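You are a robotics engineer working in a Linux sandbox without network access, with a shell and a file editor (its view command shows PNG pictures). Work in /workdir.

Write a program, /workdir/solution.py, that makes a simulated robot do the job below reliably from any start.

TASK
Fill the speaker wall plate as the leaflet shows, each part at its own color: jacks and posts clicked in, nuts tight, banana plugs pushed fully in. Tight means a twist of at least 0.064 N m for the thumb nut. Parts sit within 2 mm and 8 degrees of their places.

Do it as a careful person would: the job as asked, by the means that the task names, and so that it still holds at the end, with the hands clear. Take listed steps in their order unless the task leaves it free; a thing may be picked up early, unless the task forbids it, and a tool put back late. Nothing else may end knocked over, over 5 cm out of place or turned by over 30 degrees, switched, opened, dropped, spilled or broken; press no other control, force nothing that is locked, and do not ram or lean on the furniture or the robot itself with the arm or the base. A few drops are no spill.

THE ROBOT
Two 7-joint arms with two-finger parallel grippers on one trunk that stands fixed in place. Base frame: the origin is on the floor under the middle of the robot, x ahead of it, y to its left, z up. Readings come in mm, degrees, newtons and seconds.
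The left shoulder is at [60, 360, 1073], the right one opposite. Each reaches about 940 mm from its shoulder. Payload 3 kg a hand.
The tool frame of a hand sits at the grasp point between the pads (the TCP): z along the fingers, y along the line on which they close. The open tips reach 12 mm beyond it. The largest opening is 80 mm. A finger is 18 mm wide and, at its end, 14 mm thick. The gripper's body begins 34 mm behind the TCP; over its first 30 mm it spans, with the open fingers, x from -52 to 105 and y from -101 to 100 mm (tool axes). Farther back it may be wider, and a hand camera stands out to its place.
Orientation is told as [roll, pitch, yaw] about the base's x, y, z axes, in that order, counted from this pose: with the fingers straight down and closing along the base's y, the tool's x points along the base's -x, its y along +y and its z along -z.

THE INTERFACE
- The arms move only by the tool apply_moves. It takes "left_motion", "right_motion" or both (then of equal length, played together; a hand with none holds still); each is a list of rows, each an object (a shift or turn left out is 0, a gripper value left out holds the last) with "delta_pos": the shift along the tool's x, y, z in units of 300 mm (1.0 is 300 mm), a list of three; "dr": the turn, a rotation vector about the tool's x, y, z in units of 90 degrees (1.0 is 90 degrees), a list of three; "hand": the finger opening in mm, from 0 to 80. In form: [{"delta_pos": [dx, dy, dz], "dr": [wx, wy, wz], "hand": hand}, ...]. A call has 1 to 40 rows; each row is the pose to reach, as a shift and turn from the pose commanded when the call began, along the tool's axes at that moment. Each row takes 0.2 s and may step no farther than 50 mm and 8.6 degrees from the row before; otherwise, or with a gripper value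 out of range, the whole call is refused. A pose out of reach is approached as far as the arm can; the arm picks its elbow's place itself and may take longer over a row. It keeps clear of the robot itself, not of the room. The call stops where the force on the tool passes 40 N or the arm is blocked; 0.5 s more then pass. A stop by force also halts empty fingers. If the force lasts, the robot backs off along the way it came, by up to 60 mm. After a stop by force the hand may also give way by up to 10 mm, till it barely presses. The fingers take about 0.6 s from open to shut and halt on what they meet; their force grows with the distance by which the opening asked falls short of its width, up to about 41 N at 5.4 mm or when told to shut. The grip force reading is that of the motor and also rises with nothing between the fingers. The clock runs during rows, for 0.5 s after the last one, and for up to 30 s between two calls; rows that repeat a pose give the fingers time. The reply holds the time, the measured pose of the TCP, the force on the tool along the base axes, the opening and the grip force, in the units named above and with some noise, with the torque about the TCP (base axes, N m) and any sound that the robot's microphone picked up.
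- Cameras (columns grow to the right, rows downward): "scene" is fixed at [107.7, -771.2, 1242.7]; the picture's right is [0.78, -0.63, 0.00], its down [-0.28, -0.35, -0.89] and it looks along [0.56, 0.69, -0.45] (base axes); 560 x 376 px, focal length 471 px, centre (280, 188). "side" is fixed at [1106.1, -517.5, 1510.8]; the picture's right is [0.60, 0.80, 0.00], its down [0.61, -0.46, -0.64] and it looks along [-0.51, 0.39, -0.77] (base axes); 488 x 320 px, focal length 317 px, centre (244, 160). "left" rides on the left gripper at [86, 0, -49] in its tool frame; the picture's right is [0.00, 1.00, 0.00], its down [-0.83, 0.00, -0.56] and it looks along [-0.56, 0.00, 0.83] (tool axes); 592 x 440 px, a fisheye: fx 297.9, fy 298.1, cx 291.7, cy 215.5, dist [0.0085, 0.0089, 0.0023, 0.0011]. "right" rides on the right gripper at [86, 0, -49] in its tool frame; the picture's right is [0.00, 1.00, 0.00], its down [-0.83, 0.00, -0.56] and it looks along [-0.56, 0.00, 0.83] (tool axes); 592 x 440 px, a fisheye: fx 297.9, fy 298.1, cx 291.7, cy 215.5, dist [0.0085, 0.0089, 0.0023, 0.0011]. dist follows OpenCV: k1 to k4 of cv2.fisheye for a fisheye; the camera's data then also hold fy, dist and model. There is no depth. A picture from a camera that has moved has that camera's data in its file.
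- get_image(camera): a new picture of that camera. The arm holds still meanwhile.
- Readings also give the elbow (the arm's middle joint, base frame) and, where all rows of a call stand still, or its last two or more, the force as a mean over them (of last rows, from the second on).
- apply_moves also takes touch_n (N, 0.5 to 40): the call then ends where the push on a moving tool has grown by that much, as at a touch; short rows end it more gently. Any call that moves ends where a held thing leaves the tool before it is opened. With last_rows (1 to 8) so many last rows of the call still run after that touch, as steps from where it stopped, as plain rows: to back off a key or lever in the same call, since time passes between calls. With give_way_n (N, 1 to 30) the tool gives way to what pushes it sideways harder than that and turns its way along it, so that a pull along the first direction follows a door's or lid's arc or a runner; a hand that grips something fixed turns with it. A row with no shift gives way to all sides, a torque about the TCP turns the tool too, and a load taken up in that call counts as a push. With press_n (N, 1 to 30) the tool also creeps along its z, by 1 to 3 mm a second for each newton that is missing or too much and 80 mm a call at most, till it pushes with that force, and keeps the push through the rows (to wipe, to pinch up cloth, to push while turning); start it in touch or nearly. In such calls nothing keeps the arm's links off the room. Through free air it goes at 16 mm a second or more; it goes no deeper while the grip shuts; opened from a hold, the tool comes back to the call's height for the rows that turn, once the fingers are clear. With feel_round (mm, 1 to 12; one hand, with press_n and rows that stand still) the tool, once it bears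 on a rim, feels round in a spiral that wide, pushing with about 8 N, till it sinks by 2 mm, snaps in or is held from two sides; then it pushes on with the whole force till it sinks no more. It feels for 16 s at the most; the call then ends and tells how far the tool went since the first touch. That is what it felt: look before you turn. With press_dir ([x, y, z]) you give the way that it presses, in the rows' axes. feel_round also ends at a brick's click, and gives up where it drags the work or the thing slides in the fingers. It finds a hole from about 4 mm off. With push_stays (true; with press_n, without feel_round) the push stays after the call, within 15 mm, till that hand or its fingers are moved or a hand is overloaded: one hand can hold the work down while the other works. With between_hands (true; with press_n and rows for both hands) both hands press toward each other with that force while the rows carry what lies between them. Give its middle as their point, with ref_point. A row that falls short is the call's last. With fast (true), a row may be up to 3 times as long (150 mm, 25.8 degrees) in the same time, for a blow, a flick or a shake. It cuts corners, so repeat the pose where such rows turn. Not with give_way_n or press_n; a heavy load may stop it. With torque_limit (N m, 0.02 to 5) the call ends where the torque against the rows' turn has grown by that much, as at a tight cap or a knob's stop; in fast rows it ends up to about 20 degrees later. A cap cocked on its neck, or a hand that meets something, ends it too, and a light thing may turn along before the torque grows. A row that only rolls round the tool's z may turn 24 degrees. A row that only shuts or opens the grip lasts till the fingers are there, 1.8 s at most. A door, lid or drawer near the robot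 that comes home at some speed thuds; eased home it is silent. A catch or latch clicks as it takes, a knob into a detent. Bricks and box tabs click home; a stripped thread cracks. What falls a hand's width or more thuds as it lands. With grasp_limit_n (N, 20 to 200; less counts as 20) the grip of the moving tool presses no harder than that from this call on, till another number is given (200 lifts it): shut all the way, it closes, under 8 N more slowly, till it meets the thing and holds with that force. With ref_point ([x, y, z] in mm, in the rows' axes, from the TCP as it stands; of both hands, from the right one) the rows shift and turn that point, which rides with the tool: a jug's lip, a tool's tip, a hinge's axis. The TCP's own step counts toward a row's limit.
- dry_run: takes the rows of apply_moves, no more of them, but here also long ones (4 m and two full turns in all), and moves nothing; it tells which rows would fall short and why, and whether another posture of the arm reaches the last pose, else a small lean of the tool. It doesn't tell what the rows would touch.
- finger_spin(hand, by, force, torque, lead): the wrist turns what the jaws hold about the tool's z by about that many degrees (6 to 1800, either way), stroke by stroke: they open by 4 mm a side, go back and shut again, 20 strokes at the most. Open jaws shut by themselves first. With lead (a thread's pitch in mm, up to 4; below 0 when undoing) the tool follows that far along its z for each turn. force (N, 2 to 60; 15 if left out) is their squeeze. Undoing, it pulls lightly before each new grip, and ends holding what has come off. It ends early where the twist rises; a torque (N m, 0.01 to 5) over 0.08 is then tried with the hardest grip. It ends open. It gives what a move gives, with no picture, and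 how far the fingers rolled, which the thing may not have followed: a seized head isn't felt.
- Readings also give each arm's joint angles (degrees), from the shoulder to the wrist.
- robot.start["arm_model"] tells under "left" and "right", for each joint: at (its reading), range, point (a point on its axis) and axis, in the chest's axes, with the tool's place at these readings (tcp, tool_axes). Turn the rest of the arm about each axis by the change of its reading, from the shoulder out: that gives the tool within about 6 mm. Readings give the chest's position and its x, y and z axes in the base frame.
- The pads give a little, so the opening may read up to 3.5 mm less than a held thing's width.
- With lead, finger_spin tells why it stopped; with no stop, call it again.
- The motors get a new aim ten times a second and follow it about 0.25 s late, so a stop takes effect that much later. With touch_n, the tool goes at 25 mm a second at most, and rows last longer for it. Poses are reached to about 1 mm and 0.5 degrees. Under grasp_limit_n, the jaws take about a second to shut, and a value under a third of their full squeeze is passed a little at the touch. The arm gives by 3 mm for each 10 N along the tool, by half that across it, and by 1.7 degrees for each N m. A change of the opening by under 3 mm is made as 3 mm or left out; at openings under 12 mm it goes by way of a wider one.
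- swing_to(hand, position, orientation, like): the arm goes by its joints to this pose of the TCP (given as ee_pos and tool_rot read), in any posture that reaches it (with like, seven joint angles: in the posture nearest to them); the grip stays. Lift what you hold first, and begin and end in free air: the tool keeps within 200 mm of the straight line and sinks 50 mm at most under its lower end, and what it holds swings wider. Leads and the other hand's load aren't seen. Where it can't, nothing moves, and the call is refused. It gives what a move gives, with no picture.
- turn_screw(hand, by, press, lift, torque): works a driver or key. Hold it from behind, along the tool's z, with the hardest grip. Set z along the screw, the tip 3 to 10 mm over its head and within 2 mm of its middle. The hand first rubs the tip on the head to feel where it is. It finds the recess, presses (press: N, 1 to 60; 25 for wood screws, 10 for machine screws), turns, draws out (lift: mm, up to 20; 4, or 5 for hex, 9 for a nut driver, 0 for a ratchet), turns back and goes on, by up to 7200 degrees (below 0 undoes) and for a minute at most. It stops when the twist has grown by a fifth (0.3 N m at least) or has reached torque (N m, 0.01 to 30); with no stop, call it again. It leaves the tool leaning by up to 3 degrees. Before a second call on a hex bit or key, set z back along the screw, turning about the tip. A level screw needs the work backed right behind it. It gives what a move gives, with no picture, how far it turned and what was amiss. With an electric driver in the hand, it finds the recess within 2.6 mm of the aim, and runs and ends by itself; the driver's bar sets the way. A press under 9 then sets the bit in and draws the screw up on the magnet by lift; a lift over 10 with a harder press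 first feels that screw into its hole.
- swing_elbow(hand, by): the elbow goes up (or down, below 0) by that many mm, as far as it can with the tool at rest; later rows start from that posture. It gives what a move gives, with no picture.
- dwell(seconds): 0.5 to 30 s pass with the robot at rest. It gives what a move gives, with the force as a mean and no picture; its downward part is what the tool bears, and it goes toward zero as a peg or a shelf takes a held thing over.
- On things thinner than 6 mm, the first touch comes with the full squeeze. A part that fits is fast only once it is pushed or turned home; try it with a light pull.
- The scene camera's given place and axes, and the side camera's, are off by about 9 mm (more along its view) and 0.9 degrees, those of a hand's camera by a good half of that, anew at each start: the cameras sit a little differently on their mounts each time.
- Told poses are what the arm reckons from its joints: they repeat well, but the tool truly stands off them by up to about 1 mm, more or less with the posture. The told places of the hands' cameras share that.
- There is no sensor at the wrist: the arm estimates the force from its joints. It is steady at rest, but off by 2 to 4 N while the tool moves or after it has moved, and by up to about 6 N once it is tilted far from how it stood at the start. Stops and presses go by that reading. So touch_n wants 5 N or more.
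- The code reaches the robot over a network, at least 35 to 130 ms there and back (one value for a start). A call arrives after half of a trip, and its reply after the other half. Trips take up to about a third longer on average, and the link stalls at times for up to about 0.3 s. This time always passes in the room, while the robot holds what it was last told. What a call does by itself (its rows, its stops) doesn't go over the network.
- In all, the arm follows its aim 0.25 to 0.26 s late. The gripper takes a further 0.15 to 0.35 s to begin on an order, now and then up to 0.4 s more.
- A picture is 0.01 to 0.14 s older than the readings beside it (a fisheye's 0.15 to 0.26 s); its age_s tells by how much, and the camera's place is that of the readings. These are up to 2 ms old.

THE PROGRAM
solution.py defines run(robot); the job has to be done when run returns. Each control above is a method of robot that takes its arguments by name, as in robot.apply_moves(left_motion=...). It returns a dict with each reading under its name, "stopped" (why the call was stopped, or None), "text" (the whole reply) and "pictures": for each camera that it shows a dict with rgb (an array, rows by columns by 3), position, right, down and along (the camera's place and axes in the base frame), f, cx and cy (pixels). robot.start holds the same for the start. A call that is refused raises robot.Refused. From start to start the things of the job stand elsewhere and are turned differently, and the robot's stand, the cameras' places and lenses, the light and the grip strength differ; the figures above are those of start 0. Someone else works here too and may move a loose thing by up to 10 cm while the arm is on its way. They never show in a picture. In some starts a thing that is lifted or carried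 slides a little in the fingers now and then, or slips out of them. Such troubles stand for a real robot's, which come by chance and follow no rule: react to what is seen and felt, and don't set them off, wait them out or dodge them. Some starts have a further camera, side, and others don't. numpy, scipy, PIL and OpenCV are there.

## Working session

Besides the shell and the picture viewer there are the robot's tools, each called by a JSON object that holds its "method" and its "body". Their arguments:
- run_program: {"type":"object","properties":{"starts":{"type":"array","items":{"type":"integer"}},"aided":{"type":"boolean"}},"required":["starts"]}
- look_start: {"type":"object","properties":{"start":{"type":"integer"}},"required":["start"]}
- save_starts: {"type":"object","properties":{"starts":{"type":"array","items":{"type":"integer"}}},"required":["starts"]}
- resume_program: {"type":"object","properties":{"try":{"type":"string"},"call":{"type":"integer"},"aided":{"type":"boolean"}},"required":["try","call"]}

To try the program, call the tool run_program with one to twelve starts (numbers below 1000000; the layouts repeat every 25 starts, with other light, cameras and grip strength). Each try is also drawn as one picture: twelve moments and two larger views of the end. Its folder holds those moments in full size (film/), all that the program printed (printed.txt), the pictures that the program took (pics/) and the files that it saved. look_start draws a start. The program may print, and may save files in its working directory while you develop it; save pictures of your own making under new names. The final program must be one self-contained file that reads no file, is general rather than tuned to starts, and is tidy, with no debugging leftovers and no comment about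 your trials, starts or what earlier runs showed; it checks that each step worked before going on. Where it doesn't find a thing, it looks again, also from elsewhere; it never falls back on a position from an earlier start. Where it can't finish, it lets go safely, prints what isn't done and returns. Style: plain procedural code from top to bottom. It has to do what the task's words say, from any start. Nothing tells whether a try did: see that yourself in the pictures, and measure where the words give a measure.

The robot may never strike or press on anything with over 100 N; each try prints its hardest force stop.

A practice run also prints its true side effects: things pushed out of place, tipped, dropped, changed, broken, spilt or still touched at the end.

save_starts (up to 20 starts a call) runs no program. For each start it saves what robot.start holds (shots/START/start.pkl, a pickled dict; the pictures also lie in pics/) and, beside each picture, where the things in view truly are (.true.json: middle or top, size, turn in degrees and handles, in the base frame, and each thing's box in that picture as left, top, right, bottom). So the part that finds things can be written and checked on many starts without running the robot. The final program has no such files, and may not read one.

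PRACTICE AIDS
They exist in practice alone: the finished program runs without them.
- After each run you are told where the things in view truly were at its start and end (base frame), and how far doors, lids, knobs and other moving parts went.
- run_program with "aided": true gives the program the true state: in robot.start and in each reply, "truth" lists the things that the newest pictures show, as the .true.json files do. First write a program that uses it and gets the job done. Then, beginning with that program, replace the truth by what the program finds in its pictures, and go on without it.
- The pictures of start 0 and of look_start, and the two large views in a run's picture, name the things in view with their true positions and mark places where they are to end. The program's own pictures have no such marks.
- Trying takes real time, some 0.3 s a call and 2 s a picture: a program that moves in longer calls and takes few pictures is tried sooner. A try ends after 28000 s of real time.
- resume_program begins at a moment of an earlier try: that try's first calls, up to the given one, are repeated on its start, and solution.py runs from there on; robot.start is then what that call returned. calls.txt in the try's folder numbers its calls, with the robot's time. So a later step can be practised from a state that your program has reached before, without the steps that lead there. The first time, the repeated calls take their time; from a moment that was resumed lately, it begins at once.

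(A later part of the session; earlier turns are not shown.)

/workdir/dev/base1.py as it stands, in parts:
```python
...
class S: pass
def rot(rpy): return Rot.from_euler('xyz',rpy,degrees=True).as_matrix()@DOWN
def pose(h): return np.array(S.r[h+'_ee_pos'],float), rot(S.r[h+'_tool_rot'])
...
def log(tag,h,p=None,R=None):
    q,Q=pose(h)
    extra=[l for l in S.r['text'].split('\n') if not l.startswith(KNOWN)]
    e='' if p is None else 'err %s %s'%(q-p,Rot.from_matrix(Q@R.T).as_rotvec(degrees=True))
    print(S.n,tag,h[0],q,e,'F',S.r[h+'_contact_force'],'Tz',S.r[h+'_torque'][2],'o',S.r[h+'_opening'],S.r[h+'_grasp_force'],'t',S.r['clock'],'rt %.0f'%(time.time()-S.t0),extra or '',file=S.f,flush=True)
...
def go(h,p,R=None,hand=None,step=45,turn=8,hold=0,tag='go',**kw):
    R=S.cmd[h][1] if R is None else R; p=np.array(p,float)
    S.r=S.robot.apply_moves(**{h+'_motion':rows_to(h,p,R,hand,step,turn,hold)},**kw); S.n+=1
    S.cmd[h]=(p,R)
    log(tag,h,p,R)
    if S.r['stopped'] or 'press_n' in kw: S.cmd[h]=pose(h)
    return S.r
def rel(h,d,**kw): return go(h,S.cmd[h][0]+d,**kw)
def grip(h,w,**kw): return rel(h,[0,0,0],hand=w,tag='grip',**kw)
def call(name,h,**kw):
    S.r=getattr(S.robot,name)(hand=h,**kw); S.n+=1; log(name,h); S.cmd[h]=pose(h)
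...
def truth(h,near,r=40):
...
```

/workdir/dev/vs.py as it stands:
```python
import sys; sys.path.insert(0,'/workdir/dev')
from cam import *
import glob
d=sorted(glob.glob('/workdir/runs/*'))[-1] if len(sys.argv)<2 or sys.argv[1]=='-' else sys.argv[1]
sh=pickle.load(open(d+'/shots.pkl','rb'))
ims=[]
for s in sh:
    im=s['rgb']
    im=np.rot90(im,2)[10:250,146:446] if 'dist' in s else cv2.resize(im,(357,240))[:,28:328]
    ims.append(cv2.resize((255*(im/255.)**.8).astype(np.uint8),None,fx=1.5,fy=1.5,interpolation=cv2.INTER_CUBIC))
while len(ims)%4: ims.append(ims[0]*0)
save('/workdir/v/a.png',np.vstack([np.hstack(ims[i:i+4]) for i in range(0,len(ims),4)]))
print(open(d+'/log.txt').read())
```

View /workdir/v/a.png

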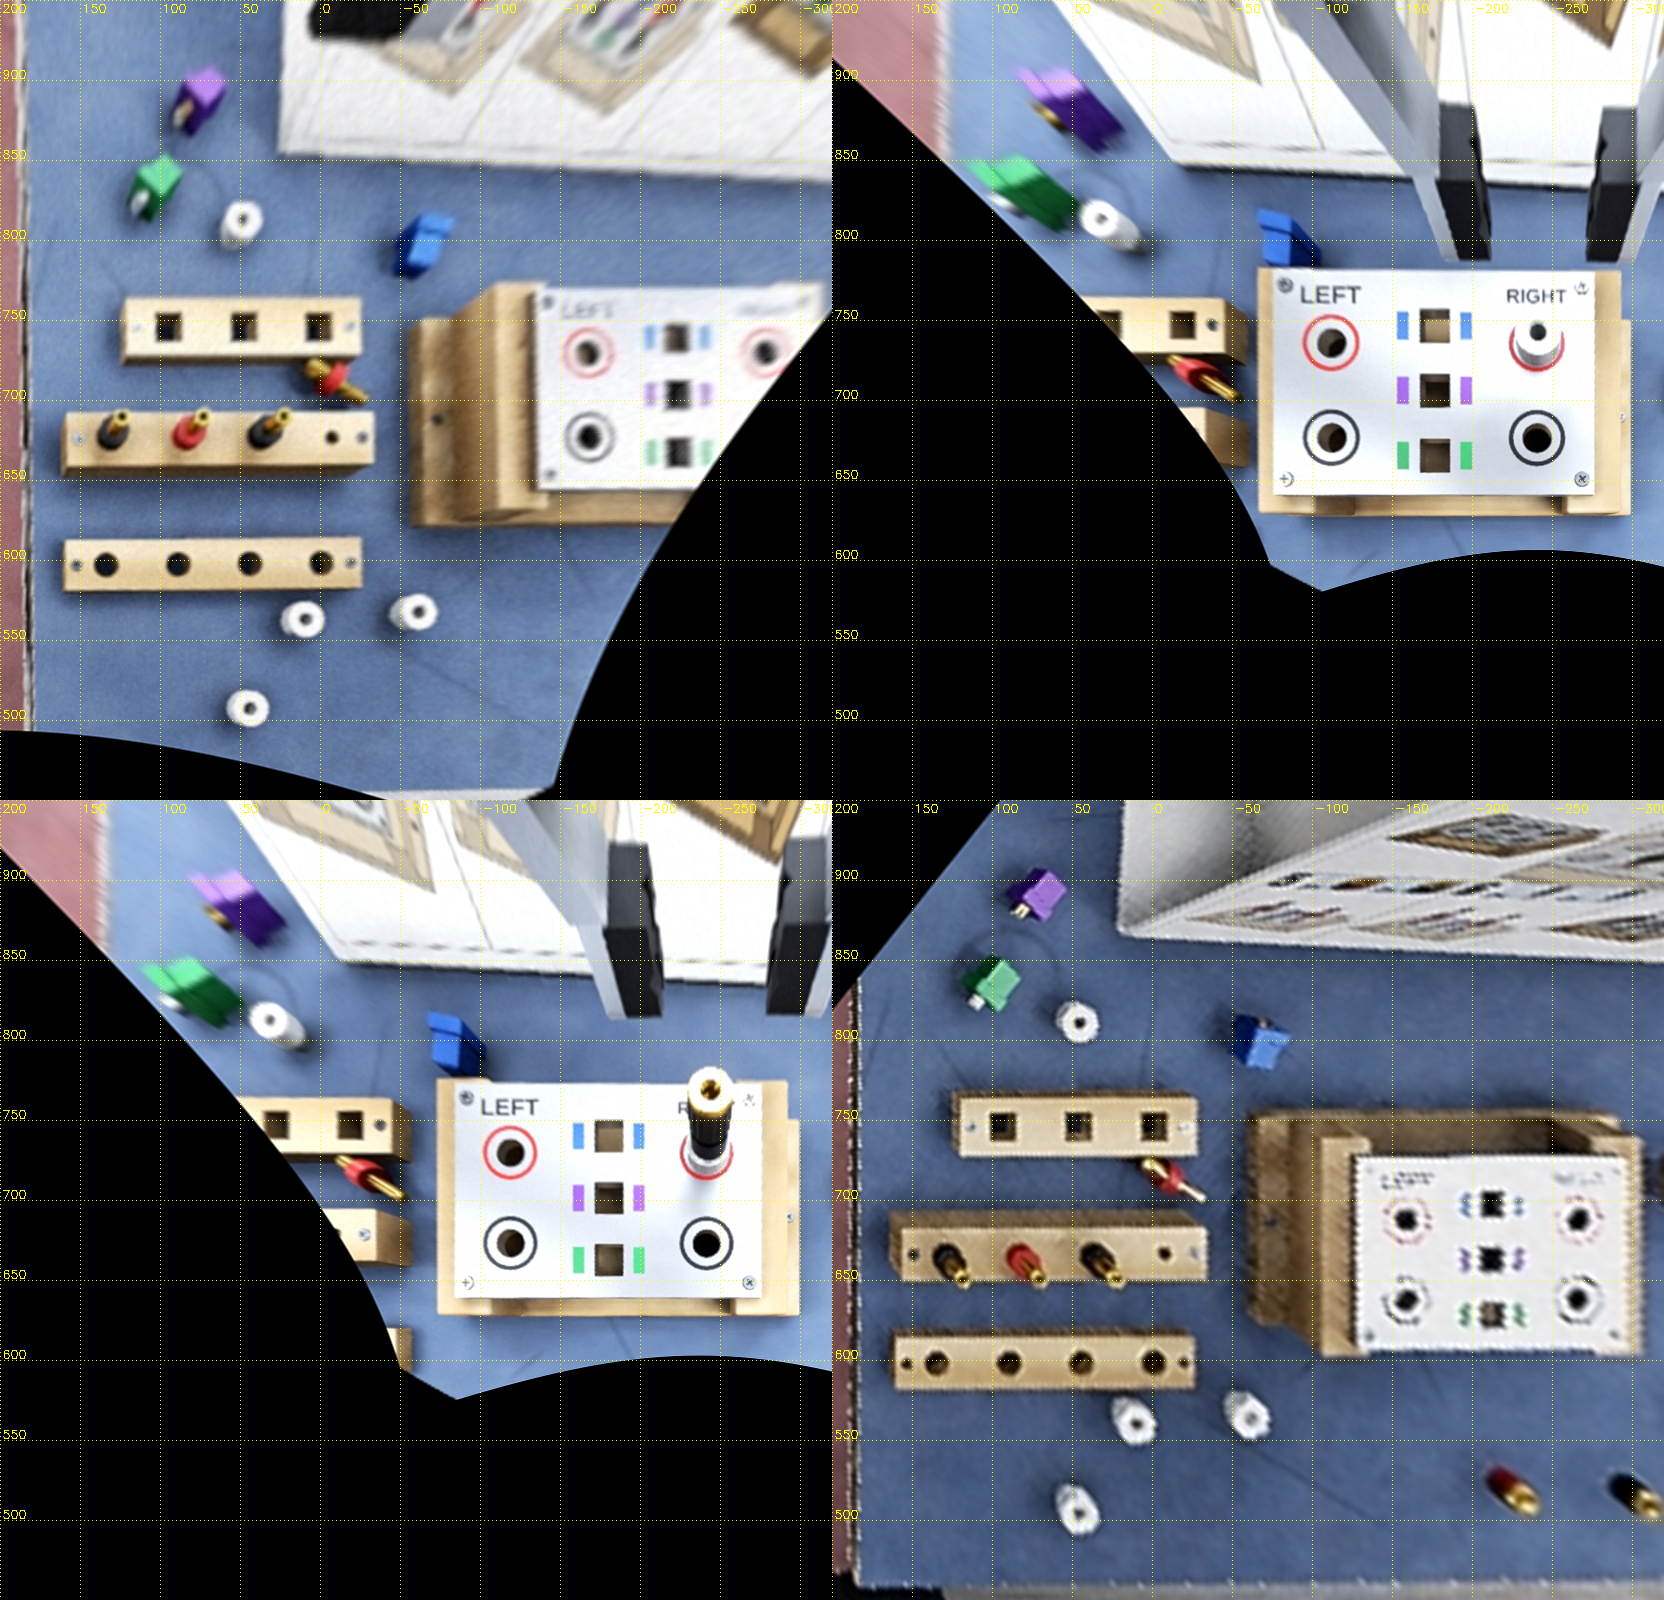

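```bash
cd /workdir; cat > dev/e7.py <<'EOF'
def run(robot):
    S.robot=robot; S.r=robot.apply_moves(right_motion=[{}]); S.shots=[]; S.n=0; S.t0=time.time(); S.f=open('log.txt','w')
    S.cmd={h:pose(h) for h in('left','right')}
    L,R='left','right'; D=rot([0,0,0])
    H=np.array([686+24,-190-52.5,784.5])
    P=np.array([675,83,740.])
    go(R,P+[0,0,100],D,hand=20); go(R,P+[0,0,45],step=20,hold=1); grip(R,0,grasp_limit_n=200); rel(R,[0,0,30],step=15); rel(R,[0,0,40]); go(R,H+[0,0,65],hold=1); truth(R,H)
    go(R,H+[0,0,55],hold=1); go(R,H+[0,0,20],step=2,touch_n=6,tag='touch'); truth(R,H)
    if pose(R)[0][2]>822:
        rel(R,[0,0,0],hold=2,press_n=8,feel_round=3,tag='feel'); S.cmd[R]=pose(R)[0],D; truth(R,H)
    for f in (10,15,25):
        go(R,np.r_[S.cmd[R][0][:2],800],D,step=2,touch_n=f,tag='touch'); truth(R,H)
        if 'click' in S.r['text']: break
    p=pose(R)[0]
    go(R,p+[0,0,2],D,hold=2,tag='pull'); truth(R,H); go(R,p,D,hold=1)
    grip(R,26); go(R,H+[0,0,70],D,hold=1); truth(R,H)
    N=np.array([516,-240,740.])
    go(R,N+[0,0,110],D,hand=30); go(R,N+[0,0,15],step=20,hold=1); grip(R,0,grasp_limit_n=20); rel(R,[0,0,90]); go(R,H+[0,0,65],hold=1)
    go(R,H+[0,0,50]); go(R,H+[0,0,28],step=2,touch_n=6,tag='touch'); truth(R,H)
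    if pose(R)[0][2]>824:
        rel(R,[0,0,0],hold=2,press_n=6,feel_round=2,tag='feel'); truth(R,H)
    for k in range(5):
        call('finger_spin',R,by=360,force=15,torque=.08,lead=1.0); truth(R,H)
        if 'twist' in S.r['text']: break
    go(R,H+[0,0,90],D,hold=1,hand=26); truth(R,H)
    G=np.array([710,-417,740.])
    go(R,G+[0,0,110],D,hand=26); go(R,G+[0,0,50],step=20,hold=1); grip(R,0,grasp_limit_n=200); rel(R,[0,0,30],step=10); rel(R,[0,0,70]); go(R,H+[0,0,95],hold=1)
    go(R,H+[0,0,50],step=2,touch_n=6,tag='touch'); truth(R,H)
    go(R,H+[0,0,40],step=2,touch_n=15,tag='touch'); truth(R,H)
    go(R,H+[0,0,40],step=2,touch_n=25,tag='touch'); truth(R,H)
    grip(R,26); rel(R,[0,0,40]); truth(R,H)
EOF
cat dev/base1.py dev/e7.py > solution.py
```

```text
(no output)
```

{"method": "resume_program", "body": {"try": "008_start22", "call": 11, "aided": true}}

```text
start 22: the program ran to its end; ended at 176 s after 60 calls; force stops 0; side effects: none; picture: runs/010_start22/film.png
truly, at the start (base frame, mm): insulating bushing middle [567.0, -68.0, 747.0], turned -163.0 degrees; banana plug middle [710.0, -463.0, 767.0], turned -90.0 degrees; insulating bushing middle [564.0, 4.0, 747.0], turned 175.0 degrees; banana plug middle [710.0, -371.0, 767.0], turned -90.0 degrees; insulating bushing middle [508.0, 40.0, 747.0], turned 159.0 degrees; banana plug middle [710.0, -509.0, 767.0], turned -90.0 degrees; insulating bushing middle [816.0, 40.0, 747.0], turned -178.0 degrees; banana plug middle [710.0, -417.0, 767.0], turned -90.0 degrees; binding post middle [675.0, 37.0, 762.0], turned -90.0 degrees; thumb nut middle [512.0, -320.0, 748.0], turned 2.0 degrees; binding post middle [675.0, 129.0, 762.0], turned -90.0 degrees; thumb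 nut middle [594.0, -532.0, 748.0], turned -78.0 degrees; binding post middle [715.0, -21.0, 749.0], turned -123.0 degrees; thumb nut middle [516.0, -240.0, 748.0], turned -178.0 degrees; binding post middle [675.0, 83.0, 762.0], turned -90.0 degrees; thumb nut middle [558.0, -376.0, 748.0], turned 110.0 degrees
truly, at the end (base frame, mm): insulating bushing middle [710.0, -243.0, 786.0], turned 125.0 degrees; banana plug middle [710.0, -463.0, 767.0], turned -90.0 degrees; insulating bushing middle [564.0, 4.0, 747.0], turned 175.0 degrees; banana plug middle [710.0, -371.0, 767.0], turned -90.0 degrees; insulating bushing middle [508.0, 40.0, 747.0], turned 159.0 degrees; banana plug middle [710.0, -509.0, 767.0], turned -90.0 degrees; insulating bushing middle [816.0, 40.0, 747.0], turned -178.0 degrees; banana plug middle [709.0, -243.0, 828.0], turned -90.0 degrees; binding post middle [675.0, 37.0, 762.0], turned -90.0 degrees; thumb nut middle [512.0, -320.0, 748.0], turned 2.0 degrees; binding post middle [675.0, 129.0, 762.0], turned -90.0 degrees; thumb nut middle [594.0, -532.0, 748.0], turned -78.0 degrees; binding post middle [715.0, -21.0, 749.0], turned -123.0 degrees; thumb nut middle [709.0, -243.0, 813.0], turned -150.0 degrees; binding post middle [709.0, -243.0, 793.0], turned -135.0 degrees; thumb nut middle [558.0, -376.0, 748.0], turned 110.0 degrees
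```

```bash
cd /workdir; python3 dev/vs.py | cut -c1-400 | sed -e "s/the force on the tool changed[^\"]*//" -e "s/'name': //; s/'centre': //; s/'foot_top_z': //" | grep -v bushing
```

```text
1 go r [675.3  83.2 839.8] err [ 0.3  0.2 -0.2] [-0.5 -0.1 -0.2] F [-0.8, -0.2, -0.5] Tz 0.08 o 19.9 0.1 t 33.3 rt 2 
2 go r [674.9  83.3 784.2] err [-0.1  0.3 -0.8] [-0.1  0.2 -0.1] F [0.9, 1.7, -0.7] Tz 0.03 o 19.9 0.1 t 34.6 rt 4 
3 grip r [675.   82.9 784.3] err [ 0.  -0.1 -0.7] [ 0.   0.3 -0.1] F [-0.2, 1.2, -0.3] Tz 0.03 o 8.2 39.0 t 35.8 rt 6 
4 go r [674.8  83.  814.7] err [-0.2  0.  -0.3] [-0.1  0.3 -0.1] F [0.7, 0.2, -1.1] Tz -0.01 o 8.2 38.8 t 36.7 rt 8 
5 go r [674.9  82.9 854. ] err [-0.1 -0.1 -1. ] [-0.1  0.4 -0.1] F [0.9, 1.0, -1.3] Tz 0.08 o 8.2 39.3 t 37.5 rt 10 
6 go r [ 709.9 -243.   848.7] err [-0.1 -0.5 -0.8] [-0.1  0.3 -0.1] F [-0.5, 0.2, -1.3] Tz -0.02 o 8.2 39.1 t 39.8 rt 16 
   T {'binding post', [710.0, -243.0, 827.0], 'yaw': -90.0, 'tilt': 0, [804.0, 850.0]}
8 go r [ 710.  -242.4  839.3] err [ 0.   0.1 -0.2] [ 0.   0.3 -0.1] F [0.9, 0.1, -0.5] Tz -0.04 o 8.2 38.8 t 40.8 rt 20 
9 touch r [ 710.1 -242.   816.6] err [ 0.1  0.5 12.1] [ 0.   0.3 -0.1] F [0.0, 0.6, 0.4] Tz -0.02 o 8.2 38.9 t 44.3 rt 28 ["stopped in row 15 (right hand): "]
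   T {'binding post', [710.0, -242.0, 795.0], 'yaw': -90.0, 'tilt': 0, [772.0, 817.0]}
11 touch r [ 710.2 -242.2  816.6] err [ 0.1 -0.2 16.6] [0.  0.2 0. ] F [-0.4, 1.3, 0.6] Tz -0.01 o 8.2 39.6 t 45.8 rt 33 ["stopped in row 5 (right hand): "]
   T {'binding post', [710.0, -242.0, 795.0], 'yaw': -90.0, 'tilt': 0, [772.0, 817.0]}
13 touch r [ 710.1 -242.3  815.2] err [-0.1 -0.1 15.2] [0. 0. 0.] F [-2.1, 0.2, -2.4] Tz -0.02 o 8.2 38.5 t 47.7 rt 39 ['heard: snap', "stopped in row 6 (right hand): "]
   T {'binding post', [710.0, -242.0, 794.0], 'yaw': -90.0, 'tilt': 0, [771.0, 816.0]}
15 touch r [ 710.4 -242.4  814.6] err [ 0.3 -0.1 14.6] [-0.  -0.4 -0.1] F [-1.8, 0.6, 1.7] Tz -0.06 o 8.2 39.3 t 50.1 rt 44 ["stopped in row 8 (right hand): "]
   T {'binding post', [710.0, -242.0, 794.0], 'yaw': -90.0, 'tilt': 0, [771.0, 816.0]}
17 pull r [ 710.4 -242.4  814.6] err [ 0.  0. -2.] [-0.2  0.1 -0.1] F [3.2, 0.7, -2.7] Tz -0.06 o 8.2 39.4 t 51.3 rt 48 
   T {'binding post', [710.0, -242.0, 794.0], 'yaw': -90.0, 'tilt': 0, [771.0, 816.0]}
19 go r [ 710.4 -242.4  814.7] err [0.  0.  0.1] [-0.2  0.1  0. ] F [2.8, 0.5, -0.5] Tz -0.05 o 8.2 38.5 t 52.3 rt 53 
20 grip r [ 709.9 -242.3  813.7] err [-0.5  0.1 -0.9] [0.  0.5 0. ] F [0.4, 1.5, -0.7] Tz -0.05 o 26.2 0.1 t 53.4 rt 55 
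21 go r [ 709.8 -242.2  853.8] err [-0.2  0.3 -0.7] [0.  0.5 0. ] F [0.0, 0.4, -0.2] Tz -0.01 o 26.2 0.0 t 54.4 rt 56 
   T {'binding post', [710.0, -242.0, 794.0], 'yaw': -90.0, 'tilt': 0, [771.0, 816.0]}
23 go r [ 515.3 -241.   849.8] err [-0.7 -1.  -0.2] [ 0.1  0.3 -0.1] F [0.2, 0.9, -0.3] Tz 0.01 o 30.2 0.1 t 56.0 rt 59 
24 go r [ 514.6 -240.1  754.8] err [-1.4 -0.1 -0.2] [0.  0.5 0. ] F [0.7, 0.6, -0.4] Tz -0.03 o 30.2 0.1 t 57.7 rt 61 
25 grip r [ 514.7 -240.4  754.9] err [-1.3 -0.4 -0.1] [-0.1  0.2 -0.1] F [0.9, -0.8, -0.9] Tz -0.06 o 17.0 18.6 t 59.3 rt 64 
26 go r [ 515.7 -241.2  845. ] err [-0.3 -1.2  0. ] [-0.1  0.3 -0.1] F [1.3, -0.1, -2.0] Tz -0.07 o 17.0 19.1 t 60.2 rt 67 
27 go r [ 709.9 -242.4  848.9] err [-0.1  0.1 -0.6] [-0.1  0.2 -0.1] F [-0.5, -1.1, -0.4] Tz 0.03 o 17.0 18.7 t 62.0 rt 73 
28 go r [ 709.6 -241.9  834. ] err [-0.4  0.6 -0.5] [-0.1  0.2 -0.1] F [-0.1, 0.9, -0.9] Tz 0.03 o 17.0 18.4 t 62.7 rt 76 
29 touch r [ 709.7 -242.1  830.9] err [-0.3  0.4 18.4] [-0.1  0.2 -0.1] F [-0.6, -1.0, 1.3] Tz 0.02 o 17.0 20.0 t 64.2 rt 79 ["stopped in row 5 (right hand): "]
   T {'thumb nut', [711.0, -242.0, 824.0], 'yaw': -178.0, 'tilt': 0, [816.0, 833.0]}
   T {'binding post', [710.0, -242.0, 794.0], 'yaw': -90.0, 'tilt': 0, [771.0, 816.0]}
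31 feel r [ 708.4 -242.2  820.1] err [ -1.3  -0.1 -10.8] [0. 0. 0.] F [0.5, 0.5, -0.5] Tz -0.01 o 17.0 18.9 t 68.3 rt 92 ['the right tool went since the first touch: [-1.4, -0.1, -10.3]', 'stopped in row 3 (right hand): it sank and bears again, or is held from two sides; the commanded pose is now the measured one']
   T {'thumb nut', [710.0, -242.0, 814.0], 'yaw': -178.0, 'tilt': 0, [805.0, 822.0]}
   T {'binding post', [710.0, -242.0, 794.0], 'yaw': -90.0, 'tilt': 0, [771.0, 816.0]}
33 finger_spin r [ 710.3 -242.2  819.8]  F [0.4, 0.3, 0.4] Tz -0.01 o 17.2 19.4 t 84.6 rt 132 ['heard: pop', 'fingers rolled: 252.0', 'strokes: 3', 'stopped: it has come off its thread and is still held']
   T {'thumb nut', [710.0, -242.0, 813.0], 'yaw': -71.0, 'tilt': 0, [804.0, 822.0]}
   T {'binding post', [710.0, -242.0, 794.0], 'yaw': -111.0, 'tilt': 0, [771.0, 816.0]}
35 finger_spin r [ 710.1 -243.2  819.9]  F [-0.7, -0.1, 0.0] Tz -0.02 o 17.2 18.8 t 97.3 rt 162 ['fingers rolled: 40.0', 'strokes: 2', 'stopped: it has come off its thread and is still held']
   T {'thumb nut', [710.0, -243.0, 813.0], 'yaw': -111.0, 'tilt': 0, [804.0, 821.0]}
   T {'binding post', [710.0, -243.0, 794.0], 'yaw': -151.0, 'tilt': 0, [771.0, 816.0]}
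37 finger_spin r [ 710.  -243.1  820.4]  F [-0.3, 1.6, -0.8] Tz 0.02 o 17.2 19.2 t 113.2 rt 206 ['fingers rolled: 234.0', 'strokes: 3', 'stopped: it has come off its thread and is still held']
   T {'thumb nut', [710.0, -243.0, 813.0], 'yaw': 15.0, 'tilt': 0, [804.0, 822.0]}
   T {'binding post', [710.0, -243.0, 794.0], 'yaw': 10.0, 'tilt': 0, [771.0, 816.0]}
39 finger_spin r [ 710.1 -243.2  820.2]  F [-0.1, 0.9, 0.1] Tz 0.01 o 17.2 19.0 t 128.5 rt 245 ['fingers rolled: 159.0', 'strokes: 3', 'stopped: it has come off its thread and is still held']
   T {'thumb nut', [711.0, -243.0, 813.0], 'yaw': -145.0, 'tilt': 1, [804.0, 821.0]}
   T {'binding post', [710.0, -243.0, 794.0], 'yaw': -131.0, 'tilt': 1, [771.0, 816.0]}
41 finger_spin r [ 709.8 -243.8  821.2]  F [-0.2, 0.3, -0.7] Tz 0.01 o 28.1 0.0 t 156.5 rt 306 ['fingers rolled: 360.0', 'strokes: 4']
   T {'thumb nut', [710.0, -242.0, 814.0], 'yaw': -148.0, 'tilt': 0, [806.0, 823.0]}
   T {'binding post', [710.0, -242.0, 795.0], 'yaw': -133.0, 'tilt': 0, [772.0, 817.0]}
43 go r [ 709.3 -242.4  874.9] err [-0.7  0.1  0.4] [-0.4 -0.2  0.1] F [2.2, 0.7, 0.7] Tz -0.01 o 25.2 0.1 t 158.3 rt 310 
   T {'thumb nut', [710.0, -242.0, 814.0], 'yaw': -148.0, 'tilt': 0, [806.0, 823.0]}
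   T {'binding post', [710.0, -242.0, 795.0], 'yaw': -133.0, 'tilt': 0, [772.0, 817.0]}
45 go r [ 710.5 -416.4  850.9] err [0.5 0.6 0.9] [-0.2 -0.2  0.3] F [-0.6, -0.1, -1.1] Tz 0.07 o 25.2 0.0 t 159.7 rt 313 
46 go r [ 710.3 -417.3  791.4] err [ 0.3 -0.3  1.4] [-0.4 -0.2  0.2] F [-0.1, -0.7, -1.6] Tz -0.03 o 25.2 0.1 t 161.1 rt 315 
47 grip r [ 710.3 -417.3  791.4] err [ 0.3 -0.3  1.4] [-0.4 -0.2  0.2] F [-0.1, -0.7, -1.8] Tz -0.03 o 11.5 39.2 t 162.2 rt 316 
48 go r [ 710.3 -417.4  821. ] err [ 0.3 -0.4  1. ] [-0.4 -0.2  0.2] F [1.1, 0.1, -0.7] Tz -0.07 o 11.5 39.2 t 163.3 rt 319 
49 go r [ 710.  -416.6  891.1] err [0.  0.4 1.1] [-0.4 -0.2  0.2] F [0.3, -0.5, 0.1] Tz 0.01 o 11.5 38.4 t 164.3 rt 320 
50 go r [ 709.5 -242.8  879.4] err [-0.5 -0.3 -0.1] [-0.4 -0.2  0.2] F [0.1, 0.6, -0.3] Tz -0.01 o 11.5 39.3 t 166.0 rt 324 
51 touch r [ 710.8 -242.4  854. ] err [ 0.8  0.1 19.5] [-0.4 -0.3  0.2] F [0.1, -0.2, 0.8] Tz 0.0 o 11.5 39.1 t 169.8 rt 333 ["stopped in row 16 (right hand): "]
   T {'banana plug', [710.0, -242.0, 829.0], 'yaw': -90.0, 'tilt': 0, [804.0, 855.0]}
   T {'thumb nut', [710.0, -242.0, 814.0], 'yaw': -149.0, 'tilt': 0, [806.0, 823.0]}
   T {'binding post', [710.0, -242.0, 795.0], 'yaw': -134.0, 'tilt': 0, [772.0, 817.0]}
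53 touch r [ 710.  -242.4  852.1] err [ 0.   0.1 27.6] [ 0.  -0.2  0. ] F [1.7, 1.4, 1.9] Tz 0.08 o 11.5 38.8 t 171.9 rt 340 ["stopped in row 7 (right hand): "]
   T {'banana plug', [709.0, -242.0, 828.0], 'yaw': -90.0, 'tilt': 1, [802.0, 853.0]}
   T {'thumb nut', [709.0, -242.0, 813.0], 'yaw': -149.0, 'tilt': 0, [804.0, 821.0]}
   T {'binding post', [709.0, -242.0, 793.0], 'yaw': -135.0, 'tilt': 0, [771.0, 816.0]}
55 touch r [ 711.3 -242.7  851.4] err [ 1.3 -0.2 26.9] [0.3 0.1 0. ] F [0.7, 0.7, 2.4] Tz 0.03 o 11.5 38.8 t 174.4 rt 350 ["stopped in row 9 (right hand): "]
   T {'banana plug', [710.0, -243.0, 828.0], 'yaw': -90.0, 'tilt': 2, [802.0, 854.0]}
   T {'thumb nut', [709.0, -243.0, 813.0], 'yaw': -150.0, 'tilt': 0, [804.0, 821.0]}
   T {'binding post', [709.0, -243.0, 793.0], 'yaw': -135.0, 'tilt': 0, [771.0, 816.0]}
57 grip r [ 709.9 -242.7  850.6] err [-1.4  0.  -0.8] [-0.4  0.3 -0. ] F [1.1, 0.7, -1.2] Tz 0.06 o 25.6 0.0 t 175.6 rt 355 
58 go r [ 710.6 -242.6  890.6] err [-0.7  0.1 -0.8] [-0.2  0.3 -0. ] F [-0.3, 0.5, 0.6] Tz 0.03 o 25.6 0.1 t 176.3 rt 356 
   T {'banana plug', [709.0, -243.0, 828.0], 'yaw': -90.0, 'tilt': 0, [802.0, 853.0]}
   T {'thumb nut', [709.0, -243.0, 813.0], 'yaw': -150.0, 'tilt': 0, [804.0, 821.0]}
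   T {'binding post', [709.0, -243.0, 793.0], 'yaw': -135.0, 'tilt': 0, [771.0, 816.0]}
```

```bash
cd /workdir; sed -n 40,48p runs/010_start22/calls.txt; cat >> dev/base1.py <<'EOF'
def resume(robot):
    S.robot=robot; S.r=robot.apply_moves(right_motion=[{}]); S.shots=[]; S.n=0; S.t0=time.time(); S.f=open('log.txt','w')
    S.cmd={h:pose(h) for h in('left','right')}
def roll(h,a,step=8,hold=0,**kw):
    n=int(np.ceil(abs(a)/step))
    S.r=S.robot.apply_moves(**{h+'_motion':[{'dr':[0,0,a*min(i+1,n)/n/90]} for i in range(n+hold)]},**kw); S.n+=1
    log('roll%d yaw %.1f'%(a,S.r[h+'_tool_rot'][2]),h)
    p,R=S.cmd[h]; S.cmd[h]=(p,R@Rot.from_rotvec([0,0,a],degrees=True).as_matrix())
    if S.r['stopped']: S.cmd[h]=p,rot([0,0,S.r[h+'_tool_rot'][2]])
EOF
cat > dev/e8.py <<'EOF'
def run(robot):
    resume(robot)
    L,R='left','right'; D=rot([0,0,0])
    H=np.array([686+24,-190-52.3,784.5])
    grip(R,27); go(R,H+[0,0,35.5],D); roll(R,-140,step=24); truth(R,H)
    for s in range(3):
        grip(R,0,grasp_limit_n=20)
        for k in range(7):
            roll(R,40,step=8,hold=2,torque_limit=.05); 
            if k%2==0 or S.r['stopped'] or 'heard' in S.r['text']: truth(R,H)
            if 'pop' in S.r['text']: return
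        grip(R,27); roll(R,-140+S.r['right_tool_rot'][2],step=24); go(R,H+[0,0,35])
EOF
cat dev/base1.py dev/e8.py > solution.py
cat > dev/lg.sh <<'EOF'
python3 /workdir/dev/vs.py | cut -c1-400 | sed -e "s/the force on the tool changed[^\"]*//" -e "s/'name': //; s/'centre': //; s/'foot_top_z': //; s/the commanded pose[^\"']*//" | grep -v "${1:-bushing}"
EOF
```

```text
40 62.7 s apply_moves
41 64.2 s apply_moves
42 64.2 s get_image
43 68.3 s apply_moves
44 68.4 s get_image
45 84.6 s finger_spin
46 84.6 s get_image
47 97.3 s finger_spin
48 97.3 s get_image
```

{"method": "resume_program", "body": {"try": "010_start22", "call": 44, "aided": true}}

```text
start 22: the program ran to its end; ended at 109 s after 42 calls; force stops 0; side effects: spknut is still touched; picture: runs/011_start22/film.png
truly, at the start (base frame, mm): insulating bushing middle [567.0, -68.0, 747.0], turned -163.0 degrees; banana plug middle [710.0, -463.0, 767.0], turned -90.0 degrees; insulating bushing middle [564.0, 4.0, 747.0], turned 175.0 degrees; banana plug middle [710.0, -371.0, 767.0], turned -90.0 degrees; insulating bushing middle [508.0, 40.0, 747.0], turned 159.0 degrees; banana plug middle [710.0, -509.0, 767.0], turned -90.0 degrees; insulating bushing middle [816.0, 40.0, 747.0], turned -178.0 degrees; banana plug middle [710.0, -417.0, 767.0], turned -90.0 degrees; binding post middle [675.0, 37.0, 762.0], turned -90.0 degrees; thumb nut middle [512.0, -320.0, 748.0], turned 2.0 degrees; binding post middle [675.0, 129.0, 762.0], turned -90.0 degrees; thumb nut middle [594.0, -532.0, 748.0], turned -78.0 degrees; binding post middle [715.0, -21.0, 749.0], turned -123.0 degrees; thumb nut middle [516.0, -240.0, 748.0], turned -178.0 degrees; binding post middle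 [675.0, 83.0, 762.0], turned -90.0 degrees; thumb nut middle [558.0, -376.0, 748.0], turned 110.0 degrees
truly, at the end (base frame, mm): insulating bushing middle [710.0, -242.0, 786.0], turned -150.0 degrees; banana plug middle [710.0, -463.0, 767.0], turned -90.0 degrees; insulating bushing middle [564.0, 4.0, 747.0], turned 175.0 degrees; banana plug middle [710.0, -371.0, 767.0], turned -90.0 degrees; insulating bushing middle [508.0, 40.0, 747.0], turned 159.0 degrees; banana plug middle [710.0, -509.0, 767.0], turned -90.0 degrees; insulating bushing middle [816.0, 40.0, 747.0], turned -178.0 degrees; banana plug middle [710.0, -417.0, 767.0], turned -90.0 degrees; binding post middle [675.0, 37.0, 762.0], turned -90.0 degrees; thumb nut middle [512.0, -320.0, 748.0], turned 2.0 degrees; binding post middle [675.0, 129.0, 762.0], turned -90.0 degrees; thumb nut middle [594.0, -532.0, 748.0], turned -78.0 degrees; binding post middle [715.0, -21.0, 749.0], turned -123.0 degrees; thumb nut middle [710.0, -242.0, 814.0], turned 170.0 degrees; binding post middle [710.0, -242.0, 795.0], turned -97.0 degrees; thumb nut middle [558.0, -376.0, 748.0], turned 110.0 degrees
```

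```bash
cd /workdir; bash dev/lg.sh
```

```text
1 grip r [ 708.6 -242.5  820.3] err [0.1 0.  0.1] [0. 0. 0.] F [0.6, 0.7, -0.9] Tz -0.02 o 27.1 0.1 t 70.1 rt 2 
2 go r [ 709.8 -241.9  819.9] err [-0.2  0.4 -0.1] [-0.1  0.2 -0.1] F [-0.1, -0.1, -1.0] Tz -0.05 o 27.1 0.1 t 70.8 rt 3 
3 roll-140 yaw 140.3 r [ 709.5 -241.8  819.9]  F [0.8, 0.3, -0.8] Tz -0.01 o 27.1 0.1 t 72.6 rt 5 
   T {'thumb nut', [710.0, -242.0, 814.0], 'yaw': -178.0, 'tilt': 0, [805.0, 822.0]}
   T {'binding post', [710.0, -242.0, 794.0], 'yaw': -90.0, 'tilt': 0, [771.0, 816.0]}
5 grip r [ 709.6 -242.2  820.1] err [-0.4  0.1  0.1] [-0.1 -0.3  0.2] F [0.3, 0.1, 0.2] Tz -0.05 o 17.4 17.9 t 74.0 rt 9 
6 roll40 yaw 135.1 r [ 709.7 -242.2  820. ]  F [0.9, -0.1, -0.8] Tz -0.01 o 17.4 18.2 t 74.9 rt 12 ['stopped in row 2 (right hand): the torque grew by the amount asked; ']
   T {'thumb nut', [710.0, -242.0, 814.0], 'yaw': 177.0, 'tilt': 0, [805.0, 822.0]}
   T {'binding post', [710.0, -242.0, 794.0], 'yaw': -90.0, 'tilt': 0, [771.0, 816.0]}
8 roll40 yaw 110.8 r [ 709.7 -242.1  820. ]  F [-0.2, 0.7, 0.2] Tz 0.02 o 17.4 18.2 t 76.4 rt 17 ['stopped in row 5 (right hand): the torque grew by the amount asked; ']
   T {'thumb nut', [710.0, -242.0, 814.0], 'yaw': 153.0, 'tilt': 0, [805.0, 822.0]}
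   T {'binding post', [710.0, -242.0, 794.0], 'yaw': -90.0, 'tilt': 0, [771.0, 816.0]}
10 roll40 yaw 92.8 r [ 709.8 -242.   820. ]  F [1.4, 0.0, 0.3] Tz 0.07 o 17.4 18.3 t 77.7 rt 22 ['stopped in row 4 (right hand): the torque grew by the amount asked; ']
   T {'thumb nut', [710.0, -242.0, 814.0], 'yaw': 135.0, 'tilt': 0, [805.0, 822.0]}
   T {'binding post', [710.0, -242.0, 794.0], 'yaw': -90.0, 'tilt': 0, [771.0, 816.0]}
12 roll40 yaw 52.5 r [ 710.  -242.1  819.9]  F [0.5, 1.5, 0.5] Tz 0.02 o 17.4 17.8 t 79.7 rt 29 
13 roll40 yaw 35.2 r [ 710.1 -242.2  819.8]  F [0.0, 1.1, -0.2] Tz 0.16 o 17.4 18.9 t 81.0 rt 32 ['stopped in row 3 (right hand): the torque grew by the amount asked; ']
   T {'thumb nut', [710.0, -242.0, 814.0], 'yaw': 77.0, 'tilt': 0, [805.0, 822.0]}
   T {'binding post', [710.0, -242.0, 794.0], 'yaw': -90.0, 'tilt': 0, [771.0, 816.0]}
15 roll40 yaw -4.5 r [ 710.2 -242.4  819.7]  F [1.0, -0.4, -0.8] Tz 0.02 o 17.4 17.8 t 83.1 rt 38 
16 roll40 yaw -30.0 r [ 710.3 -242.4  819.8]  F [-0.2, 0.5, -0.9] Tz 0.09 o 17.4 17.2 t 84.6 rt 42 ['stopped in row 4 (right hand): the torque grew by the amount asked; ']
   T {'thumb nut', [710.0, -242.0, 813.0], 'yaw': 12.0, 'tilt': 0, [805.0, 822.0]}
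   T {'binding post', [710.0, -242.0, 794.0], 'yaw': -90.0, 'tilt': 0, [771.0, 816.0]}
18 grip r [ 710.4 -242.4  819.9] err [ 0.4 -0.1 -0.1] [ 0.1 -0.1  0. ] F [-0.2, 1.4, -0.8] Tz 0.07 o 27.5 0.1 t 85.8 rt 45 
19 roll-170 yaw 140.1 r [ 710.  -241.9  819.8]  F [-0.1, 1.0, -0.7] Tz 0.13 o 27.5 0.0 t 88.0 rt 48 
20 go r [ 710.7 -242.8  819.6] err [ 0.7 -0.5  0.1] [ 0.1  0.1 -0.2] F [1.5, 1.1, -1.1] Tz 0.09 o 27.5 0.1 t 88.8 rt 49 
21 grip r [ 710.6 -242.9  819.6] err [ 0.6 -0.6  0.1] [ 0.1  0.1 -0.2] F [1.1, 1.1, -1.1] Tz 0.1 o 17.4 17.7 t 90.1 rt 51 
22 roll40 yaw 99.8 r [ 710.  -243.1  819.5]  F [-0.1, -2.0, 1.8] Tz 0.03 o 17.4 18.2 t 92.0 rt 56 
   T {'thumb nut', [710.0, -242.0, 813.0], 'yaw': -28.0, 'tilt': 0, [805.0, 822.0]}
   T {'binding post', [710.0, -242.0, 794.0], 'yaw': -90.0, 'tilt': 0, [771.0, 816.0]}
24 roll40 yaw 72.0 r [ 709.7 -243.   819.5]  F [0.3, 0.6, -0.1] Tz 0.01 o 17.4 18.3 t 94.0 rt 63 ['stopped in row 5 (right hand): the torque grew by the amount asked; ']
   T {'thumb nut', [710.0, -242.0, 813.0], 'yaw': -56.0, 'tilt': 0, [805.0, 822.0]}
   T {'binding post', [710.0, -242.0, 794.0], 'yaw': -90.0, 'tilt': 0, [771.0, 816.0]}
26 roll40 yaw 31.8 r [ 709.3 -242.9  819.4]  F [-1.9, 1.7, 1.5] Tz -0.04 o 17.4 18.2 t 96.0 rt 70 
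   T {'thumb nut', [710.0, -242.0, 813.0], 'yaw': -96.0, 'tilt': 0, [804.0, 822.0]}
   T {'binding post', [710.0, -242.0, 794.0], 'yaw': -90.0, 'tilt': 0, [771.0, 816.0]}
28 roll40 yaw 26.2 r [ 709.3 -242.8  819.4]  F [0.0, -0.4, -0.8] Tz -0.03 o 17.4 17.9 t 97.0 rt 74 ['stopped in row 3 (right hand): the torque grew by the amount asked; ']
   T {'thumb nut', [710.0, -242.0, 813.0], 'yaw': -101.0, 'tilt': 0, [804.0, 822.0]}
   T {'binding post', [710.0, -242.0, 794.0], 'yaw': -90.0, 'tilt': 0, [771.0, 816.0]}
30 roll40 yaw 19.3 r [ 709.2 -242.7  819.4]  F [0.0, 0.8, 0.4] Tz -0.05 o 17.4 17.7 t 98.1 rt 78 ['stopped in row 3 (right hand): the torque grew by the amount asked; ']
   T {'thumb nut', [710.0, -242.0, 813.0], 'yaw': -108.0, 'tilt': 0, [804.0, 822.0]}
   T {'binding post', [710.0, -242.0, 794.0], 'yaw': -90.0, 'tilt': 0, [771.0, 816.0]}
32 roll40 yaw 3.7 r [ 709.2 -242.5  819.3]  F [0.4, 0.5, -1.3] Tz 0.05 o 17.4 17.9 t 99.3 rt 83 ['stopped in row 4 (right hand): the torque grew by the amount asked; ']
   T {'thumb nut', [710.0, -242.0, 813.0], 'yaw': -124.0, 'tilt': 0, [804.0, 821.0]}
   T {'binding post', [710.0, -242.0, 794.0], 'yaw': -90.0, 'tilt': 0, [771.0, 816.0]}
34 roll40 yaw -36.3 r [ 709.3 -242.   819.3]  F [0.7, 1.1, -1.7] Tz 0.01 o 17.4 18.6 t 101.8 rt 90 
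   T {'thumb nut', [710.0, -242.0, 813.0], 'yaw': -166.0, 'tilt': 0, [804.0, 821.0]}
   T {'binding post', [710.0, -242.0, 794.0], 'yaw': -90.0, 'tilt': 0, [771.0, 816.0]}
36 grip r [ 709.3 -242.   819.4] err [-0.7  0.3 -0.1] [ 0.2  0.1 -0. ] F [0.0, 0.9, -1.3] Tz 0.01 o 27.3 0.0 t 102.8 rt 94 
37 roll-176 yaw 140.7 r [ 709. -242.  819.]  F [0.7, 1.0, 0.2] Tz -0.05 o 27.3 0.0 t 104.9 rt 96 
38 go r [ 709.1 -242.4  819.4] err [-0.9 -0.1 -0.1] [0.  0.  0.2] F [0.5, 1.5, -0.8] Tz 0.01 o 27.3 0.0 t 105.7 rt 98 
39 grip r [ 709.4 -242.   819.5] err [-0.6  0.3  0. ] [0.  0.  0.2] F [1.2, 1.2, -0.8] Tz -0.02 o 17.4 18.3 t 107.2 rt 99 
40 roll40 yaw 116.3 r [ 709.2 -241.9  819.7]  F [-0.3, 0.5, -0.7] Tz -0.01 o 17.4 18.3 t 108.6 rt 102 ['heard: pop', 'stopped in row 5 (right hand): the torque grew by the amount asked; ']
   T {'thumb nut', [710.0, -242.0, 814.0], 'yaw': 170.0, 'tilt': 0, [805.0, 822.0]}
   T {'binding post', [710.0, -242.0, 795.0], 'yaw': -97.0, 'tilt': 0, [772.0, 817.0]}
```

```bash
cd /workdir; tail -5 runs/011_start22/calls.txt; cat >> dev/base1.py <<'EOF'
def meanT(h,n=8):
    T=[];F=[]
    for _ in range(n):
        r=S.robot.dwell(seconds=.5); T.append(r[h+'_torque']); F.append(r[h+'_contact_force'])
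        if 'heard' in r['text']: print('   heard in dwell',r['text'][-60:],file=S.f)
    T=np.array(T); print('   meanT %s sd %s F %s yaw %s'%(np.round(T.mean(0),3).tolist(),np.round(T.std(0),3).tolist(),np.mean(F,0),r[h+'_tool_rot']),file=S.f,flush=True)
EOF
cat > dev/e9.py <<'EOF'
def run(robot):
    resume(robot)
    L,R='left','right'; D=rot([0,0,0])
    H=np.array([686+24,-190-52.3,784.5])
    meanT(R,12); truth(R,H)
    for k in range(20):
        roll(R,3,hold=1); p='pop' in S.r['text']; meanT(R,12); truth(R,H)
        if p: break
    print(robot.dwell(seconds=2)['text'],file=S.f,flush=True)
EOF
cat dev/base1.py dev/e9.py > solution.py
```

```text
82 104.9 s apply_moves
83 105.7 s apply_moves
84 107.2 s apply_moves
85 108.6 s apply_moves
86 108.7 s get_image
```

{"method": "resume_program", "body": {"try": "011_start22", "call": 84, "aided": true}}

```text
start 22: the program ran to its end; ended at 340 s after 239 calls; force stops 0; side effects: spknut is still touched; picture: runs/012_start22/film.png
truly, at the start (base frame, mm): insulating bushing middle [567.0, -68.0, 747.0], turned -163.0 degrees; banana plug middle [710.0, -463.0, 767.0], turned -90.0 degrees; insulating bushing middle [564.0, 4.0, 747.0], turned 175.0 degrees; banana plug middle [710.0, -371.0, 767.0], turned -90.0 degrees; insulating bushing middle [508.0, 40.0, 747.0], turned 159.0 degrees; banana plug middle [710.0, -509.0, 767.0], turned -90.0 degrees; insulating bushing middle [816.0, 40.0, 747.0], turned -178.0 degrees; banana plug middle [710.0, -417.0, 767.0], turned -90.0 degrees; binding post middle [675.0, 37.0, 762.0], turned -90.0 degrees; thumb nut middle [512.0, -320.0, 748.0], turned 2.0 degrees; binding post middle [675.0, 129.0, 762.0], turned -90.0 degrees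; thumb nut middle [594.0, -532.0, 748.0], turned -78.0 degrees; binding post middle [715.0, -21.0, 749.0], turned -123.0 degrees; thumb nut middle [516.0, -240.0, 748.0], turned -178.0 degrees; binding post middle [675.0, 83.0, 762.0], turned -90.0 degrees; thumb nut middle [558.0, -376.0, 748.0], turned 110.0 degrees
truly, at the end (base frame, mm): insulating bushing middle [709.0, -243.0, 786.0], turned -149.0 degrees; banana plug middle [710.0, -463.0, 767.0], turned -90.0 degrees; insulating bushing middle [564.0, 4.0, 747.0], turned 175.0 degrees; banana plug middle [710.0, -371.0, 767.0], turned -90.0 degrees; insulating bushing middle [508.0, 40.0, 747.0], turned 159.0 degrees; banana plug middle [710.0, -509.0, 767.0], turned -90.0 degrees; insulating bushing middle [816.0, 40.0, 747.0], turned -178.0 degrees; banana plug middle [710.0, -417.0, 767.0], turned -90.0 degrees; binding post middle [675.0, 37.0, 762.0], turned -90.0 degrees; thumb nut middle [512.0, -320.0, 748.0], turned 2.0 degrees; binding post middle [675.0, 129.0, 762.0], turned -90.0 degrees; thumb nut middle [594.0, -532.0, 748.0], turned -78.0 degrees; binding post middle [715.0, -21.0, 749.0], turned -123.0 degrees; thumb nut middle [709.0, -243.0, 813.0], turned 151.0 degrees; binding post middle [709.0, -243.0, 794.0], turned -91.0 degrees; thumb nut middle [558.0, -376.0, 748.0], turned 110.0 degrees
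```

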